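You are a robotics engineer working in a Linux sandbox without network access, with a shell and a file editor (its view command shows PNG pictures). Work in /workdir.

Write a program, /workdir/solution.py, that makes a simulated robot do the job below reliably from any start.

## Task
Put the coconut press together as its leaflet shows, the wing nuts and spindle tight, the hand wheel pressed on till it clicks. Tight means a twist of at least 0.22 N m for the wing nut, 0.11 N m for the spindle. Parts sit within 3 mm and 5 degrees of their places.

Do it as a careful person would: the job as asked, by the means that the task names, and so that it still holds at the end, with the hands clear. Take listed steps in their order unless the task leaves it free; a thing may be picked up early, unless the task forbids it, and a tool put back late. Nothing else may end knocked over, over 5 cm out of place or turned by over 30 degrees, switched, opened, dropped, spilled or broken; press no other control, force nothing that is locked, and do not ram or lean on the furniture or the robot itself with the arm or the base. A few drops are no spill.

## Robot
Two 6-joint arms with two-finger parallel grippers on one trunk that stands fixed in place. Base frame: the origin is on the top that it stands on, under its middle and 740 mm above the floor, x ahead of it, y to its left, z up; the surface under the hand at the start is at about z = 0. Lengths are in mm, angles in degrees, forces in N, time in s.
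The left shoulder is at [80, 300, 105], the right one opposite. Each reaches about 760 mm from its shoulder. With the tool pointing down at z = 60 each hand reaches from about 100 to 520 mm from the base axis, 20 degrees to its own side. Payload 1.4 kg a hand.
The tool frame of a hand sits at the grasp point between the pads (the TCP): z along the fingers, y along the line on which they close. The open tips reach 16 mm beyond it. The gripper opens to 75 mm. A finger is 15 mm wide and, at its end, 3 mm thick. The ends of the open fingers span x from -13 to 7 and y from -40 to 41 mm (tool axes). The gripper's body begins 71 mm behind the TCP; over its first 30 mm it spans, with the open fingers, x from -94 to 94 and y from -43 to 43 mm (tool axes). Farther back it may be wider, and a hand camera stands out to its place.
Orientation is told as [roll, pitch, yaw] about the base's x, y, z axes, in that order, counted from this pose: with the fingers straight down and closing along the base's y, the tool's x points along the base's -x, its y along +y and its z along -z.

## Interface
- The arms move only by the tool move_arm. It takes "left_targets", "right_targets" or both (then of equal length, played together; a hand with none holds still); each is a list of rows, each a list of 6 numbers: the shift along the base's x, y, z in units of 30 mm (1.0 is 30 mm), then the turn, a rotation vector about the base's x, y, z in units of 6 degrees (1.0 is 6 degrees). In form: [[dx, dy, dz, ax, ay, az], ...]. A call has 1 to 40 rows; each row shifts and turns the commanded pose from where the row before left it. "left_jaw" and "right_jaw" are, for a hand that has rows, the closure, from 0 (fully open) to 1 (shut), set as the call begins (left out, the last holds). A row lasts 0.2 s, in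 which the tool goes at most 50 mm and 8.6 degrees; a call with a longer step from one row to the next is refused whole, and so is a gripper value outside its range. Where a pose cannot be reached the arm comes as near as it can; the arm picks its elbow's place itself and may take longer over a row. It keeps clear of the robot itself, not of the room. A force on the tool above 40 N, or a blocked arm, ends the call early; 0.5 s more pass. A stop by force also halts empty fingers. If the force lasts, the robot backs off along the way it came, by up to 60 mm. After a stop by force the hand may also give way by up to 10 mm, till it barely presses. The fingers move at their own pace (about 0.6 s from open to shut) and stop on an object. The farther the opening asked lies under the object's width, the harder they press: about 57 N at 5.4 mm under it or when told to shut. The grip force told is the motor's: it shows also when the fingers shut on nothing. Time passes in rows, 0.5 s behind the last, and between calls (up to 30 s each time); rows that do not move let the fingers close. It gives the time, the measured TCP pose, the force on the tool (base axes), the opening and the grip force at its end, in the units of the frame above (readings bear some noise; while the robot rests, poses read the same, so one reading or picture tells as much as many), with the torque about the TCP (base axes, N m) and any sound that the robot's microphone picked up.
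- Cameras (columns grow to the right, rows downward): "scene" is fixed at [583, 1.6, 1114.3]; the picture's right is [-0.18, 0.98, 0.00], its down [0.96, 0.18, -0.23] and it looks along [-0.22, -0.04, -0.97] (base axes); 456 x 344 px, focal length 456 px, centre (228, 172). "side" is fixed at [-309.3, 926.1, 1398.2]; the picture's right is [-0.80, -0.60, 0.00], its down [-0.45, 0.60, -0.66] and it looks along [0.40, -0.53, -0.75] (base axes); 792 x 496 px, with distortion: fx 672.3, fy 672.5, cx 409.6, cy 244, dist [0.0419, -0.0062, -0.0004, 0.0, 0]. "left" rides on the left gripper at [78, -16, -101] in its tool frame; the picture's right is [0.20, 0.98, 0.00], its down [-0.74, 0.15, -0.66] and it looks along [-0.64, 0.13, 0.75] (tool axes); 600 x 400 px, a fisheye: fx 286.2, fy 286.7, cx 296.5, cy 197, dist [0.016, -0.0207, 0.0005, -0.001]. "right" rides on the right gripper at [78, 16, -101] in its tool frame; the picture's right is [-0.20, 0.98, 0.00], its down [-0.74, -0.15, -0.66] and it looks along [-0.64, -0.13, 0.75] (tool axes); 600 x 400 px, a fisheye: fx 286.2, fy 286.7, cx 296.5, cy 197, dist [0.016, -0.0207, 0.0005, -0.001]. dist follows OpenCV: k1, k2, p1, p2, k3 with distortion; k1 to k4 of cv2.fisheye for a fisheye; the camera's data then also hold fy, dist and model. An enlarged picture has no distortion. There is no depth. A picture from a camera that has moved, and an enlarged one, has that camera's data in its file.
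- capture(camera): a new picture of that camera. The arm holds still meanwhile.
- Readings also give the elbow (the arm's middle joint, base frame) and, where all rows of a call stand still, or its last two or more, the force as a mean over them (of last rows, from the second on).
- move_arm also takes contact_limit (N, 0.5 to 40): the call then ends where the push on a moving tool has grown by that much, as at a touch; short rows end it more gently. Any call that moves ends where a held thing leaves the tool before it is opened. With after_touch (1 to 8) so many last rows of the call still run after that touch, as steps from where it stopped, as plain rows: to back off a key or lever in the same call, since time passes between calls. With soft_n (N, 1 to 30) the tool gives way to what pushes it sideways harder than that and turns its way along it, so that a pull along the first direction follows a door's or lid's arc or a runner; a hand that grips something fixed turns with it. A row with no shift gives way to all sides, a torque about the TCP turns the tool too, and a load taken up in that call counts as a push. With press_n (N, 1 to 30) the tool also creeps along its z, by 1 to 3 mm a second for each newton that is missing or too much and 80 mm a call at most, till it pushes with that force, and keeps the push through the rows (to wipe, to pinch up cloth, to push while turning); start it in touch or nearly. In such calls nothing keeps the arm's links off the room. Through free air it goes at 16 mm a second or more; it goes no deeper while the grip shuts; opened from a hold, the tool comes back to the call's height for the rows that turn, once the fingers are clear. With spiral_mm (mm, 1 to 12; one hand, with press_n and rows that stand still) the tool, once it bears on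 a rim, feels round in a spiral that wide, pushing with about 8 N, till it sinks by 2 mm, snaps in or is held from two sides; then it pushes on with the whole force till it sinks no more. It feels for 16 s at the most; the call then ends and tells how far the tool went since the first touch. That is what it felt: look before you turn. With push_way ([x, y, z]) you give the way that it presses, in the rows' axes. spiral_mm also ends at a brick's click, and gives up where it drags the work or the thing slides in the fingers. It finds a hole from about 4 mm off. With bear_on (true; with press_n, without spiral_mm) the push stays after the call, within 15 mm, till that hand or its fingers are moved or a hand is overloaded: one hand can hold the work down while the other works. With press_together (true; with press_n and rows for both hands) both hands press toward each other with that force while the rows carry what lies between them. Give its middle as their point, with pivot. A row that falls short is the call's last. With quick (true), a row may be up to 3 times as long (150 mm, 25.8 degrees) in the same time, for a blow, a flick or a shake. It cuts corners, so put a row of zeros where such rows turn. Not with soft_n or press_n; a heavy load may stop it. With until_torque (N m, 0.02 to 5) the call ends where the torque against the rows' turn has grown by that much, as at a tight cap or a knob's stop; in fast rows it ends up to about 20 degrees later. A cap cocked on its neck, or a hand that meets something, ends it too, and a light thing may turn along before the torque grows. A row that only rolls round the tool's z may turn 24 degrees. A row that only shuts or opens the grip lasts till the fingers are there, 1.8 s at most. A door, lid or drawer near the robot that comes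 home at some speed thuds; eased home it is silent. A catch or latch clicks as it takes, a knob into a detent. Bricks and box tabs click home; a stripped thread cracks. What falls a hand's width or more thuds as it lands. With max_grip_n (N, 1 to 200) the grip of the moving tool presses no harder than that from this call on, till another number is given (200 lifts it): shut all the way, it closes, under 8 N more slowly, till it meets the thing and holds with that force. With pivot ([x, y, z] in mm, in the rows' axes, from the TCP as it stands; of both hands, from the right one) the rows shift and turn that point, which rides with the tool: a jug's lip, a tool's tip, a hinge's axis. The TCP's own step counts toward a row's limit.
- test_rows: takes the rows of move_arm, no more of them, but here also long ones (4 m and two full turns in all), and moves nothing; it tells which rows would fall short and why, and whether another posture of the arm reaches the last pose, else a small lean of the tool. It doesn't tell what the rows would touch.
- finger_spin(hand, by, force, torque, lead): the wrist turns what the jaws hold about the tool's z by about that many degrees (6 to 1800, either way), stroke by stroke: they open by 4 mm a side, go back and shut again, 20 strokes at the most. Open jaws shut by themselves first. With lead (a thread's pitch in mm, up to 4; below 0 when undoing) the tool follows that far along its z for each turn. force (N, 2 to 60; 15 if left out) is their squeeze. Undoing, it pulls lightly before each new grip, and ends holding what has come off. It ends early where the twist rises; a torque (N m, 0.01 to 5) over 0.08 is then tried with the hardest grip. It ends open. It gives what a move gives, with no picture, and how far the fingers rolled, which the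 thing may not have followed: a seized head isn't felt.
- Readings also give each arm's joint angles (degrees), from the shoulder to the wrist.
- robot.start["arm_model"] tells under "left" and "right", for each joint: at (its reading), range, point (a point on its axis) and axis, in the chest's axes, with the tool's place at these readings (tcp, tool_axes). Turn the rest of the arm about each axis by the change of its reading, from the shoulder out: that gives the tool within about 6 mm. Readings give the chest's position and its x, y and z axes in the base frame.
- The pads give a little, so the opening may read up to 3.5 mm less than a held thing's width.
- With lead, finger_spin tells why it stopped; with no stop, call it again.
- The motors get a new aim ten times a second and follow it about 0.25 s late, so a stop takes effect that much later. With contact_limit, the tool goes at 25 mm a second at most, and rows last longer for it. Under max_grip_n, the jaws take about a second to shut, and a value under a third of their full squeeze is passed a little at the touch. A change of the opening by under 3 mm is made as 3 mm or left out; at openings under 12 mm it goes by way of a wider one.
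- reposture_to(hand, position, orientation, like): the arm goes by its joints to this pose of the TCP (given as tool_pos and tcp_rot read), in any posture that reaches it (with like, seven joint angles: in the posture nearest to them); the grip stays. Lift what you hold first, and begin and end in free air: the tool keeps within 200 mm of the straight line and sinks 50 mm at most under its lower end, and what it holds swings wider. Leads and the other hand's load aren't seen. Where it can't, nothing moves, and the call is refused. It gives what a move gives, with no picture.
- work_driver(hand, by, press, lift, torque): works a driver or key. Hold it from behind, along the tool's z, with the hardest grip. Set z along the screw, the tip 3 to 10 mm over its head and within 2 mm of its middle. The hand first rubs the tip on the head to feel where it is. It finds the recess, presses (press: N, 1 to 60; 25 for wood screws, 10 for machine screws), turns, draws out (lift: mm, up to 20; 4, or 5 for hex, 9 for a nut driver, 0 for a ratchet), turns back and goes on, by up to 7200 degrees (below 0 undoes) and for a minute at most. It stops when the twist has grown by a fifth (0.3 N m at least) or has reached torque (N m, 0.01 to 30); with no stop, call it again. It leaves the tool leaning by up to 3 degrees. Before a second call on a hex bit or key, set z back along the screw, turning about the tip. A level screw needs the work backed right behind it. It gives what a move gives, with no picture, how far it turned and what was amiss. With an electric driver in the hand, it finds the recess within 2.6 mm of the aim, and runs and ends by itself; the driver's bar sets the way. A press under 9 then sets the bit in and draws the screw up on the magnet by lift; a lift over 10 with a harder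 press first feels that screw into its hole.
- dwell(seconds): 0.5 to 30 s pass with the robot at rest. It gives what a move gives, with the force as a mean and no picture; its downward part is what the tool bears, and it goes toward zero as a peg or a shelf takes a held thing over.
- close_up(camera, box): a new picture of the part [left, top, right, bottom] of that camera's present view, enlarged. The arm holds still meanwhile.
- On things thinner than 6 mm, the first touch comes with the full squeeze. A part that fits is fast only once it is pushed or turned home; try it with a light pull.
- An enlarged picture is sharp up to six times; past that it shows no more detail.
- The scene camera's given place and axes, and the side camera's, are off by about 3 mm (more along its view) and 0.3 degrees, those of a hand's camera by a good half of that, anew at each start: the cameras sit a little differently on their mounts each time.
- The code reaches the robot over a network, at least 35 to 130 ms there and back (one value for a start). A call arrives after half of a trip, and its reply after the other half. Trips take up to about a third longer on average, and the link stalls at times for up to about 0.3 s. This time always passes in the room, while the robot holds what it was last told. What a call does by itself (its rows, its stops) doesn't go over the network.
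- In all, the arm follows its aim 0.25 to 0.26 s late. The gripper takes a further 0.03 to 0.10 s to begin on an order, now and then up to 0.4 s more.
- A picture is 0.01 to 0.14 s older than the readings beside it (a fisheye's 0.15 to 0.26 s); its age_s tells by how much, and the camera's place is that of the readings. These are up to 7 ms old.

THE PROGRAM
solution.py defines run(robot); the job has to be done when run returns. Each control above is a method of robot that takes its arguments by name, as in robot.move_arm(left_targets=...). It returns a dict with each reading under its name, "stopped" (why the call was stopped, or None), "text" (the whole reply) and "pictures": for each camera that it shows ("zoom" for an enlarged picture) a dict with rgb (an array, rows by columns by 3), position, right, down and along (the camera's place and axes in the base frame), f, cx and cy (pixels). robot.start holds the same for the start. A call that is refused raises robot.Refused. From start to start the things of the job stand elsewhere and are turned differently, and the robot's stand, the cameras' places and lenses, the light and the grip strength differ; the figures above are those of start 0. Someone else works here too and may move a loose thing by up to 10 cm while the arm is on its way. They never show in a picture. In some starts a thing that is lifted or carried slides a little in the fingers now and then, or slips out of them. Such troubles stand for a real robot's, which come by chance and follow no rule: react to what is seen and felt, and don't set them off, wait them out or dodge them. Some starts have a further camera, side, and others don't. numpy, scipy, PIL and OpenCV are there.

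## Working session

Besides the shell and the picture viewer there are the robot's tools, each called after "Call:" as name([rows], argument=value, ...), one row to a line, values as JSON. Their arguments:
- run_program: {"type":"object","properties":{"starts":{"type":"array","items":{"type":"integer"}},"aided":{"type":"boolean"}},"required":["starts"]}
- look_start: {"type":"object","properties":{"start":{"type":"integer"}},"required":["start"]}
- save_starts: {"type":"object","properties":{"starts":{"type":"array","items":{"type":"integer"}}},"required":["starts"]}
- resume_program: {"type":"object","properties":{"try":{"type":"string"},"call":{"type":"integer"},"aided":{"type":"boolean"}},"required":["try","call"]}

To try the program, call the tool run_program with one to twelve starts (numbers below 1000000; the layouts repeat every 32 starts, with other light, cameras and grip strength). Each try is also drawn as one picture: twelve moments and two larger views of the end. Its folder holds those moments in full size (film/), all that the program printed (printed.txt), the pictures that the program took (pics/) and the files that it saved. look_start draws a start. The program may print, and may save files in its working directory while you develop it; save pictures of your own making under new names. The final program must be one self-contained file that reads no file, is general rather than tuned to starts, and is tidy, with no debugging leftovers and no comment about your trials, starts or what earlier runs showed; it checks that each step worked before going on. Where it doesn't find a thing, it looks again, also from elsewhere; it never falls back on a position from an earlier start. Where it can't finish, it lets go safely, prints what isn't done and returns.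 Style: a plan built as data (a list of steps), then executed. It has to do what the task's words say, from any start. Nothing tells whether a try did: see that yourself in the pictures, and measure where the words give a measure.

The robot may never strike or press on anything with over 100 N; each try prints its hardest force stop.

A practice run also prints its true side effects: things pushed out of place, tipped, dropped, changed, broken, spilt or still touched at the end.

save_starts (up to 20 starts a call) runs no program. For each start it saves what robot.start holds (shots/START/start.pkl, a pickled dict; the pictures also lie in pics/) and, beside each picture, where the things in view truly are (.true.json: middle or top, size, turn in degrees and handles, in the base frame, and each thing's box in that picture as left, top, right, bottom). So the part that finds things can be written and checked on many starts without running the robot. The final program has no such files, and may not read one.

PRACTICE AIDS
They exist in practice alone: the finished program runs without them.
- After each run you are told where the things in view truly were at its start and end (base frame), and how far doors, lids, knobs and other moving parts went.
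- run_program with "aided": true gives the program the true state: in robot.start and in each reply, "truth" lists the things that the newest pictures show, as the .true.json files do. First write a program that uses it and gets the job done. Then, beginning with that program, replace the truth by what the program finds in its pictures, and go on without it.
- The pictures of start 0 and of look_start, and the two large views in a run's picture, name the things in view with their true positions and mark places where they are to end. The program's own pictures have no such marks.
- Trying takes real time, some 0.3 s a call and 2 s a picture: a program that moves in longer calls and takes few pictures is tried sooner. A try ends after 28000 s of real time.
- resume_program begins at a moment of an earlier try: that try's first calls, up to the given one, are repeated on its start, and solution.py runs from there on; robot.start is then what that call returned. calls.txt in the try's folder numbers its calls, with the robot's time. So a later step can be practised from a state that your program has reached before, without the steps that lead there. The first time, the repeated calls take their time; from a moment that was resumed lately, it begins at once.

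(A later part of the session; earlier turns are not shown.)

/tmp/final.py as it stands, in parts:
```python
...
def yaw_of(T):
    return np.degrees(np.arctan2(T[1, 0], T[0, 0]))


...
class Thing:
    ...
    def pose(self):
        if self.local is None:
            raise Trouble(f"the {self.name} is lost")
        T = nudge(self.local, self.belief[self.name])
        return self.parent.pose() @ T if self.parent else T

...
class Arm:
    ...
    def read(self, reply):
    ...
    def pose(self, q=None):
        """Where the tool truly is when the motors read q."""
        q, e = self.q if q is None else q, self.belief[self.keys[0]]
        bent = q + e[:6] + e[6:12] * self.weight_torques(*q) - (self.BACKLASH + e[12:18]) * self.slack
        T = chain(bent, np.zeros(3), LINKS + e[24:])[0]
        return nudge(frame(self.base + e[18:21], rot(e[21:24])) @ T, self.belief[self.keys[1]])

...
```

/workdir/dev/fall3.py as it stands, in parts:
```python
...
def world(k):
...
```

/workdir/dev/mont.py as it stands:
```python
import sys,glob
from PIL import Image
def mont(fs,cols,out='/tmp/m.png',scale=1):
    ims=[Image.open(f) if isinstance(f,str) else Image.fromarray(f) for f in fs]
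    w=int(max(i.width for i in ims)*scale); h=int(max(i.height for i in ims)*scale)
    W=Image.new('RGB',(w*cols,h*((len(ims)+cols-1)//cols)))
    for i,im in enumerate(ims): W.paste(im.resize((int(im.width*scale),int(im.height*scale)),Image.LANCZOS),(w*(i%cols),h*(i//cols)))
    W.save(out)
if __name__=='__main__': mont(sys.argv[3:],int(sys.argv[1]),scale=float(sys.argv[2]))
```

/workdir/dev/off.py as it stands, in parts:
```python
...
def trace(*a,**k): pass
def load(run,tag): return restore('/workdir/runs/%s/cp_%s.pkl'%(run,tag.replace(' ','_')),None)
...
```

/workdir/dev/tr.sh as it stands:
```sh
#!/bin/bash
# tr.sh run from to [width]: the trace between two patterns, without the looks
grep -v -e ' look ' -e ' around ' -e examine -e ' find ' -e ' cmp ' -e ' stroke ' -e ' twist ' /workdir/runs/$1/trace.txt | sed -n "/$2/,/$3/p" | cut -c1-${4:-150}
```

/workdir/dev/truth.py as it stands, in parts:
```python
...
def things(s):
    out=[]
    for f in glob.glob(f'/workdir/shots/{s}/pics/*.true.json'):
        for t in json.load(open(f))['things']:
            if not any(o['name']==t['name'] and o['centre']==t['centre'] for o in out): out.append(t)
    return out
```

View /tmp/m.png

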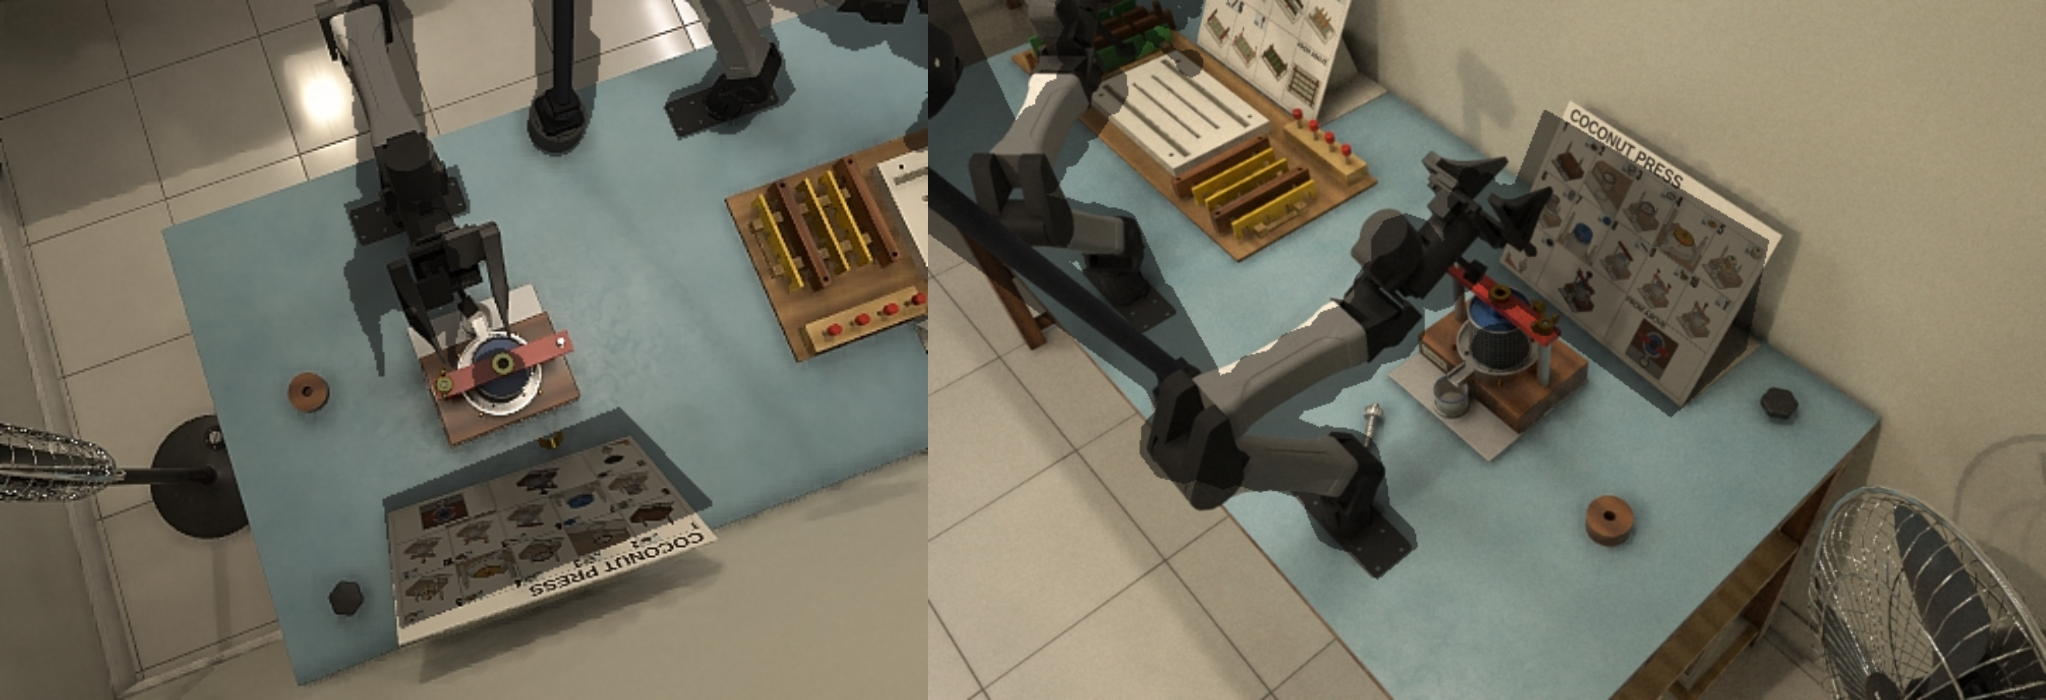

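```bash
cd /workdir && cat > /tmp/b.py <<'E'
exec(open('/workdir/dev/off.py').read())
import os
bad=0;n=0
for d in sorted(glob.glob('/workdir/runs/03[0-4]_*')):
    run=d.split('/')[-1]; s=int(run.split('start')[1])
    tr=[l for l in open(d+'/trace.txt') if ' leaflet ' in l]
    c=[l for l in tr if ' cmp ' in l]
    if not os.path.exists(d+'/cp_begun.pkl'): continue
    try: w=load(run,'begun')
    except Exception as e: print(run,'ERR',e); continue
    L=w.world['leaflet']; t=[t for t in truth.things(s%32) if t['name']=='press leaflet']
    if not L.known: print(run,'unknown'); continue
    if not t: print(run,'no truth',L.pose()[:2,3].round(),round(yaw_of(L.pose()))); continue
    e=L.pose()[:2,3]-t[0]['centre'][:2]; n+=1
    if np.abs(e).max()>8: print(run,e.round(),round(yaw_of(L.pose())-t[0]['yaw']-90),[ ' '.join(l.split()[2:8]) for l in tr if 'examine' in l or 'look' in l][:4])
print(n)
E
python3 /tmp/b.py; grep leaflet runs/034_start139/trace.txt | head -12 | cut -c1-150
```

```text
030_start44 no truth [590.  23.] 0
030_start45 no truth [542. -76.] 0
030_start47 no truth [588.  78.] 0
030_start52 no truth [595. -87.] 0
030_start53 no truth [ 644. -122.] 0
030_start54 no truth [ 537. -143.] 0
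030_start55 no truth [ 545. -140.] -179
031_start56 no truth [645. -73.] 0
031_start58 no truth [597.  25.] 0
031_start59 no truth [633. -26.] 0
031_start60 no truth [542. -74.] 0
031_start61 no truth [595. -38.] 0
031_start64 no truth [648. -27.] 0
031_start65 no truth [ 592. -175.] 0
031_start66 no truth [594.  24.] 0
031_start67 no truth [648. -19.] 0
032_start68 no truth [590. -76.] 0
032_start71 no truth [ 640. -225.] 0
032_start72 no truth [645. -25.] 0
032_start73 no truth [ 616. -177.] -4
032_start74 no truth [ 647. -124.] 0
032_start75 no truth [ 601. -292.] 1
032_start88 no truth [646. -74.] 0
032_start96 no truth [647. -26.] 0
033_start106 no truth [ 648. -122.] 0
033_start76 no truth [592.  23.] 0
033_start77 no truth [540. -76.] 0
033_start79 no truth [588.  24.] 0
033_start85 no truth [ 644. -128.] 0
033_start86 no truth [537. -79.] 0
033_start87 no truth [636.  -3.] 0
033_start98 no truth [594.  26.] 0
033_start99 no truth [647. -19.] 0
034_start100 no truth [590. -77.] 0
034_start103 no truth [ 641. -229.] 0
034_start117 no truth [ 644. -126.] 0
034_start118 no truth [537. -73.] 0
034_start130 no truth [594.  25.] 0
034_start131 no truth [648. -16.] 0
034_start138 no truth [ 649. -125.] 0
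034_start139 no truth [ 602. -288.] 1
18
5 0 examine scene leaflet 1.00 1.00 137 [607.66 -290.55 -0.00] ov0004
5 0 find scene leaflet 0.74 [0.74]
32 15 look side leaflet 1.00 364 [-0.44 -0.56 -0.17 0.19 0.04 -0.08] 7.37 ov0027
```

```bash
cd /workdir && dev/tr.sh 034_start139 'DROP cyl' 'CHECKPOINT piston' 180 | grep -v -e settle -e clutter -e ' leads ' | head -50; python3 - <<'E'
import pickle
for n,name,k,r in pickle.load(open('/workdir/runs/034_start139/moves.pkl','rb')):
    for t in r.get('truth') or []:
        if t['name']=='press leaflet':
            s=(t['centre'],t['yaw'])
            if s!=globals().get('last'): print(n,s); last=s
E
python3 dev/mont.py 4 1.2 runs/034_start139/pics/{000,396,414,559}_scene.png
```

```text
362 419 DROP cylinder [436.56 -244.15 210.47] lies [524.00 -174.00 67.00] tilt 136 z [-11.00 145.00]
362 419 TROUBLE cylinder injected drop drop:2836 < send:2829 < follow:1122 < glide:1154 < drive:1788 < go:1791
377 444 lose cylinder [388.10 -254.88 100.53]
392 462 make out cylinder [483.70 -239.01 16.00] 0.10 [516.91 -274.03 111.80] 81.31 [0.69 0.32 0.48 0.31] ov0414
404 478 make out cylinder [359.36 -381.04 16.00] 0.11 [435.41 -313.92 -20.77] 79.78 [0.93 0.74 0.11 0.90] ov0435
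416 496 make out cylinder [332.85 -385.19 16.00] 0.09 [367.49 -324.17 -10.92] 90.30 [1.00 1.00 0.08] ov0450
417 512 explore [228.00 -44.00] 5.54 right []
432 520 make out cylinder [238.80 -214.35 16.00] 0.04 [289.22 -209.83 151.62] 86.67 [0.71 0.47 0.62 0.38] ov0470
444 537 make out cylinder [237.59 -209.83 16.00] 0.14 [312.42 -184.08 -23.61] 113.26 [0.94 0.97 0.95] ov0484
456 555 make out cylinder [322.52 -135.99 16.00] 0.14 [354.18 -192.27 20.60] 87.41 [0.98 0.65 0.57] ov0496
457 566 explore [328.00 -444.00] 1.32 right []
472 574 make out cylinder [406.79 -376.01 16.00] 0.15 [394.97 -324.94 26.78] 86.71 [1.00 0.98 1.00] ov0523
484 591 make out cylinder [185.09 -216.47 17.19] -0.16 [147.92 -247.61 23.86] 73.25 [0.40 0.21 0.32 0.31] ov0539
485 605 explore [652.00 -604.00] 0.87 right []
500 613 make out cylinder [476.46 -371.97 53.85] 0.75 [428.00 -319.54 97.03] 93.27 [0.77 0.55 0.85] ov0565
502 635 explore [548.00 64.00] 0.76 left []
522 661 make out cylinder [483.80 -237.38 16.00] 0.08 [502.50 -221.78 14.69] 44.28 [0.69 0.40 0.59 0.44] ov0581
534 678 make out cylinder [439.76 -374.86 16.00] 0.14 [411.77 -319.07 20.28] 109.44 [0.89 1.00 0.37 1.00] ov0597
534 678 explore [-12.00 392.00] 0.39 None []
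534 678 explore [720.00 -304.00] 0.35 None []
534 678 explore [720.00 -192.00] 0.24 None []
536 700 explore [8.00 616.00] 0.24 left []
541 713 explore [652.00 -608.00] 0.19 right []
556 724 make out cylinder [492.35 -172.79 16.00] 1.08 [519.91 -173.97 66.07] 43.18 [0.86 0.88 0.74 0.92] ov0613
556 724 choose cylinder pan right 3.17 3 30.00 [388.21 -256.18 56.22]
565 747 gripped cylinder 2.90 49.60
567 750 hold cylinder 2.90 50.50 [-1.69 2.09 -0.66 -1.45 -0.45 0.90]
570 756 hold cylinder 2.90 50.00 [-1.68 1.78 -0.66 -1.10 -0.58 0.98]
573 756 relative cylinder [2.56 2.16 90.01] 0.83 sd [0.23 0.25 0.33 0.15 0.13 2.38]
575 760 hold cylinder 2.90 50.50 [-1.68 1.60 -0.61 -1.07 -0.62 0.73]
578 760 relative cylinder [4.18 0.73 70.33] 1.02 sd [0.14 0.17 0.24 0.12 0.09 2.32]
582 764 hold cylinder 2.90 50.60 [-1.65 1.43 -0.54 -1.03 -0.64 0.54]
585 764 relative cylinder [-0.51 -0.12 73.65] 0.30 sd [0.12 0.15 0.21 0.10 0.08 2.26]
587 767 hold cylinder 2.90 49.90 [-1.68 1.31 -0.47 -0.74 -0.63 0.89]
587 767 gate 70 61.97 [4.50 1.40 2.10] [0.65 -1.39]
589 771 hold cylinder 2.90 50.00 [-1.64 1.22 -0.44 -0.81 -0.63 0.67]
592 771 relative cylinder [1.18 0.50 12.99] 0.27 sd [0.11 0.13 0.19 0.09 0.07 2.15]
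597 776 hold cylinder 2.90 50.00 [-1.61 1.11 -0.42 -0.79 -0.67 0.61]
600 776 relative cylinder [-0.52 -0.25 12.35] 0.33 sd [0.10 0.13 0.17 0.08 0.07 2.10]
602 779 hold cylinder 2.90 49.70 [-1.62 1.05 -0.40 -0.67 -0.63 0.77]
602 779 gate 9 1.27 [6.20 -1.50 1.80] [1.72 -0.18]
603 781 down -2.50 -0.15 [5.58 -0.97 4.43] [0.98 -0.01]
604 781 hold cylinder 2.90 49.90 [-1.64 1.12 -0.50 -0.86 -0.54 0.81]
607 781 relative cylinder [1.23 -0.23 0.01] 0.25 sd [0.10 0.13 0.17 0.08 0.07 2.03]
609 783 hold cylinder 2.90 49.80 [-1.62 1.19 -0.57 -0.99 -0.52 0.70]
612 783 relative cylinder [0.84 -1.21 -0.25] 0.05 sd [0.10 0.12 0.16 0.08 0.06 1.97]
616 788 hold cylinder 2.90 49.50 [-1.57 1.17 -0.57 -0.89 -0.59 0.65]
619 788 relative cylinder [0.68 0.15 0.16] 0.30 sd [0.10 0.12 0.16 0.08 0.06 1.92]
622 791 hold cylinder 2.90 49.80 [-1.60 1.10 -0.48 -0.87 -0.64 0.54]
625 791 relative cylinder [-0.15 0.04 0.07] 0.17 sd [0.09 0.11 0.15 0.07 0.06 1.87]
7 ([608.0, -290.0, 133.0], -89.0)
360 ([644.0, -295.0, 133.0], -93.0)
553 ([645.0, -295.0, 133.0], -93.0)
557 ([645.0, -296.0, 133.0], -92.0)
```

View /tmp/m.png

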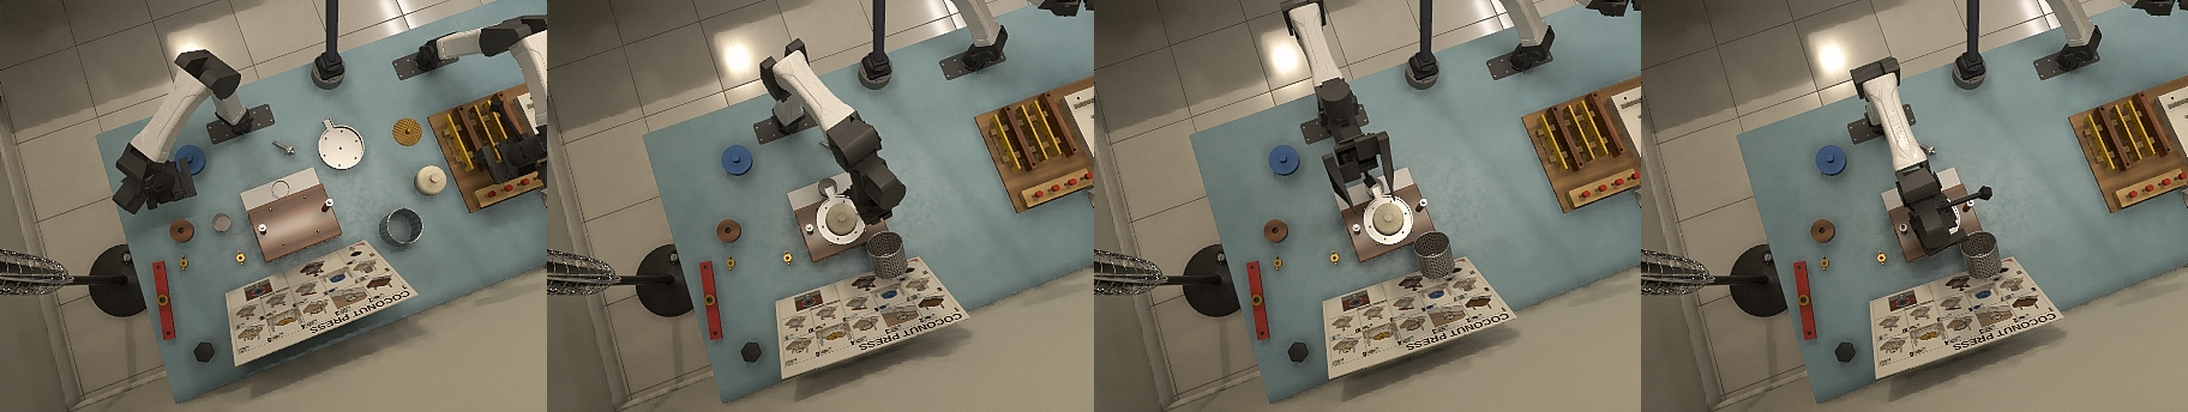

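```bash
cd /workdir && wc -l src/* && df -h . | tail -1 && ls runs | tail -15
```

```text
    11 src/00_head.py
   219 src/10_geometry.py
   193 src/20_parts.py
   256 src/30_view.py
   110 src/40_belief.py
    44 src/45_hand.py
   333 src/50_arm.py
   378 src/60_world.py
   215 src/70_plan.py
   169 src/80_moves.py
   142 src/82_fallen.py
   408 src/85_skills.py
   158 src/87_thread.py
    85 src/90_main.py
  2721 total
/dev/vda        252G   32G   50G  39% /
033_start94
033_start98
033_start99
034_start100
034_start101
034_start102
034_start103
034_start113
034_start117
034_start118
034_start126
034_start130
034_start131
034_start138
034_start139
```

```bash
cd /workdir && cat src/90_main.py src/82_fallen.py
```

```text
# ---------------------------------------------------------------- the job

PLAN = [
    Step("beaker", "stand", flat(0, RING_Y, z=PLATE), (44, 6), 0.7),
    Step("pan", "stand", flat(0, 0, z=DECK), (12,), 0.8, free=False),
    Step("sieve", "pan", flat(0, 0, z=4.2), (8,), 0.8),
    Step("bag", "sieve", flat(0, 0, z=4.7), (16,), 0.7, 0.3, beside=("pan",)),
    Step("cylinder", "pan", flat(0, 0, z=4.1), (70, 9), 0.8, 0.5, beside=("bag",)),
    Step("piston", "cylinder", flat(0, 0, z=51), (37,), 0.7, 0.6),
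    Step("crossbar", "stand", flat(0, 0, z=SHOULDER), (26,), 0.6, free=False),
    Step("first nut", "stand", flat(POST_X, 0, z=SHOULDER + 12), (14,), 0.5, finish="screw", thread=(1.5, 6, 0.22)),
    Step("second nut", "stand", flat(-POST_X, 0, z=SHOULDER + 12), (14,), 0.5, finish="screw", thread=(1.5, 6, 0.22)),
    Step("spindle", "crossbar", flat(0, 0, z=0.6), (21.5,), 0.6, finish="screw", thread=(5, 4, 0.11)),
    Step("wheel", "spindle", flat(0, 0, z=63.7), (11,), 0.6, finish="press_on"),
]


class Job(Fitter):
    ATTEMPTS = 7

    def get_ready(self):
        for _ in range(3):
            try:
                self.begin()
                return True
            except MISHAPS as trouble:
                print(f"looking round: {trouble}")
                trace("TROUBLE", "begin", trouble, where=True)
        return False

    def attempt(self, step):
        thing = self.world[step.part]
        for other in self.world.things.values():
            if other.fallen and not other.known:
                self.retrieve(other)
        self.take_stock()
        if not thing.known and not thing.fallen:
            self.search()
        if not thing.known:
            self.retrieve(thing)
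        if not thing.known:
            self.suppose_seated(step)
            raise Trouble(f"the {thing.name} is not on the table")
        self.check_turn(thing)
        if not self.seated(step):
            self.take_to_seat(step)
            self.check_turn(thing)
            if not self.seated(step):
                raise Trouble(f"the {thing.name} does not sit right")
        if step.pitch:
            self.tighten(step)

    def do(self, step):
        """Carry out a step, trying again after trouble; true if it is done."""
        for arm in self.arms:
            arm.heard = ""
        for count in range(self.ATTEMPTS):
            try:
                if count:
                    self.recover(step)
                self.attempt(step)
                return True
            except MISHAPS as trouble:
                print(f"{step.part}: {trouble}")
                trace("TROUBLE", step.part, trouble, where=True)
        return False

    def stand_down(self, step):
        """Leave the hands empty and clear of the work."""
        for arm in self.arms:
            actions = [lambda: arm.held and self.unload(arm, step)] * 2
            for action in (*actions, lambda: arm.held or self.let_go(arm), lambda: self.park(arm)):
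                try:
                    action()
                except MISHAPS as trouble:
                    print(f"{arm.name} arm: {trouble}")


def run(robot):
    job, left = Job(robot), list(PLAN)
    if job.get_ready():
        while left and job.do(left[0]):
            left.pop(0)
    job.stand_down((left or PLAN)[0])
    print("Not done: " + ", ".join(step.part for step in left) if left else "The press is put together.")
# ---------------------------------------------------------------- parts that may lie anyhow

Sight = collections.namedtuple("Sight", "view eye screen aim")


def attitudes(kind):
    """All the ways in which a part may be turned, about 15 degrees apart."""
    return [rot(Z * heading) @ rot(Y * lean) @ rot(Z * turn) for lean in range(0, 181, 15)
            for heading in np.linspace(0, 360, int(24 * np.sin(np.radians(lean))) + 1, endpoint=False)
            for turn in np.arange(0, 360 / kind.fold if kind.fold else 1, 15)]


class Guess:
    """A frame that the middle of a shape may have, tried on one picture after another."""
    JITTER = np.diag(np.square([1.2, 1.2, 1.2, 0.5, 0.5, 0.5]))

    def __init__(self, shape, middle):
        self.shape, self.middle, self.spread, self.fits = shape, middle, np.zeros((6, 6)), []

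    def pose(self):
        return self.middle @ frame(-self.shape.centre)

    def doubt(self, sight, across, along, turn):
        ray = unit(self.middle[:3, 3] - sight.eye[:3, 3])
        self.spread, self.fits = np.diag(np.repeat([across, turn], 3) ** 2), []
        self.spread[:3, :3] += along ** 2 * np.outer(ray, ray)

    def try_on(self, sight):
        axes = np.kron(np.eye(2), sight.eye[:3, :3])
        spread = axes.T @ (self.spread + self.JITTER) @ axes
        fit = Fit(sight.view, [(self.shape, frame(-self.shape.centre))], inv(sight.eye) @ self.middle, sight.screen)
        fit.search(spread)
        fit.refine(spread)
        if fit.count > 25:
            self.fits.append(fit)
            if fit.match > 0.5:
                self.middle, self.spread = sight.eye @ fit.pose, axes @ inv(inv(spread) + fit.H) @ axes.T

    def worth(self, room):
        """The length of the edges that it explains, against its size; less if it floats or sticks in something."""
        edges = sum(fit.count * (fit.match - 0.45) * np.linalg.norm(fit.pose[:3, 3]) / fit.view.f[0] for fit in self.fits)
        skin = apply(self.pose(), self.shape.skin)
        gaps, low = room.apart(skin), skin[:, 2].min()
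        slack = 3 + np.sqrt(self.spread[2, 2])
        amiss = max(min(gaps.min(), low), -low, slack) - slack + 25 * np.mean(gaps < 0.3)
        return edges / self.shape.radius * (0.2 + 0.8 * np.exp(-(amiss / 5) ** 2))


def best_guess(kind, sights, room):
    """The few best guesses from each picture are tried on all of them."""
    shape, kept = kind.shape, []
    for sight in sights:
        back, distance = inv(sight.eye), np.linalg.norm(sight.aim - sight.eye[:3, 3])
        rough = Fit(sight.view, [(shape, frame())], back @ frame(sight.aim - shape.centre), sight.screen)
        shares = 1 + np.arange(-0.14, 0.1, 0.07)[::1 if distance < 500 else 2] * min(1, 400 / distance)
        poses = rough.guess(back[:3, :3] @ attitudes(kind), shares, 0.4 * shape.radius + 18)
        guesses, unlike = [Guess(shape, sight.eye @ pose @ frame(shape.centre)) for pose in poses[:50]], []
        for guess in guesses:
            guess.doubt(sight, 0.03 * shape.radius, distance / 25, 6.0)
            guess.try_on(sight)
        for guess in sorted(guesses, key=lambda guess: -guess.worth(room)):
            turns_ = [inv(other.middle) @ guess.middle for other in unlike]
            if all(lean_of(T) > 10 or kind.fold and abs(wrap(yaw_of(T), 360 / kind.fold)) > 10 for T in turns_):
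                unlike.append(guess)
        for guess in unlike[:4]:
            guess.doubt(sight, 1.0, distance / 45, 2.0)
            for other in sorted(sights, key=lambda other: other is not sight):
                guess.try_on(other)
        kept += unlike[:4]
    return max(kept, key=lambda guess: guess.worth(room), default=None)


class Retriever(Scout):
    """Finds a fallen part: by its colour from afar, and then by its edges from several sides."""

    def leads(self, camera, thing):
        """The places where the camera sees the colour of a lost part: (score, point)."""
        world, colour, radius = self.world, thing.kind.colours[0][0], thing.shape.radius
        beneath = [other for other in world.things.values()
                   if other.known and other.name != "leaflet" and other.kind.colours[0][0] != colour]
        survey, found = world.survey(camera, beneath), []
        shown = survey.map(colour, 16.0)
        for other in beneath:
            survey.cover_shape(other.shape, other.pose())
        shown = (shown + survey.map(colour, 16.0)) / 2 * world.top
        size = min(radius, 60) / CELL
        scores = ndimage.gaussian_filter(shown, 0.4 * size) - 0.7 * ndimage.gaussian_filter(shown, size)
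        if thing.last is not None:
            scores *= 0.25 + 0.75 * np.exp(-(distance_from(thing.last) / 250) ** 2)
        for _ in range(3):
            score, place = scores.max(), AREA[np.unravel_index(scores.argmax(), scores.shape)]
            scores[distance_from(place) < max(0.8 * radius, 35)] = 0
            for _ in range(3):
                place = np.average(AREA, (0, 1), np.dstack([shown ** 2 * (distance_from(place) < radius) + 1e-9] * 2))
            ray = np.linspace(camera.pose()[:3, 3], np.r_[place, 16], 300)
            ray = ray[ray[:, 2] < 200]
            found.append((score, ray[np.r_[Room(world, self.arms[0]).apart(ray[:-1]) < 8, True].argmax()]))
        return [lead for lead in found if lead[0] > 0.06]

    def sight_of(self, camera, thing, point):
        """A close-up of the part's colour near a point."""
        near = [at for _, at in self.leads(camera, thing) if np.linalg.norm(at - point) < 70]
        aim = (near + [point])[0]
        view = self.world.picture(camera, aim + (thing.shape.radius + 30) * np.vstack([np.eye(3), -np.eye(3)]))
        return view and Sight(view, camera.pose(), self.world.screen(camera, ()), aim)

    def make_out(self, thing, point, least):
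        """See whether the part lies at a point, and how; least is the worth of a guess that will do."""
        cameras = itertools.chain(self.world.fixed, itertools.islice(self.sights(point), 2))
        sights = [sight for camera in cameras if (sight := self.sight_of(camera, thing, point))]
        room = Room(self.world, self.arms[0], (thing,))
        guess = best_guess(thing.kind, sights, room)
        trace("make out", thing.name, point, guess and guess.worth(room), guess and guess.middle[:3, 3], guess and lean_of(guess.middle), guess and [fit.match for fit in guess.fits], fit=guess.fits[-1] if guess and guess.fits else None)
        if not guess or guess.worth(room) < least or np.median([fit.match for fit in guess.fits]) < 0.6:
            return False
        if thing.kind.reversible and guess.middle[:3, 2] @ (Z - X / 2) < 0:
            guess.middle = guess.middle @ frame(R=rot(X * 180))
        sunk = min(apply(guess.pose(), thing.shape.corners)[:, 2].min(), 0)
        thing.put(shifted(guess.pose(), -sunk * Z), [2.0] * 6, play=[3] * 6)
        thing.sure = True
        return True

    def vantages(self):
        """Cameras with one new view of the table after another."""
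        for turns_ in self.PARKINGS:
            for arm, turn in zip(self.arms, turns_):
                self.park(arm, turn)
            yield self.world.fixed
            for camera in itertools.islice(iter(self.explore, None), 4):
                yield [camera]

    def retrieve(self, thing):
        thing.fallen, tried = True, []
        self.world.ghosts.pop(thing, None)
        for cameras in self.vantages():
            leads = sorted((lead for camera in cameras for lead in self.leads(camera, thing)), key=lambda lead: -lead[0])
            trace("leads", thing.name, [np.r_[score, point] for score, point in leads])
            for score, point in leads[:3]:
                if len(tried) < 14 and sum(np.linalg.norm(point - at) < 40 for at in tried) < 2:
                    tried.append(point)
                    if self.make_out(thing, point, max(2.1 - len(tried) / 4, 1)):
                        return
```

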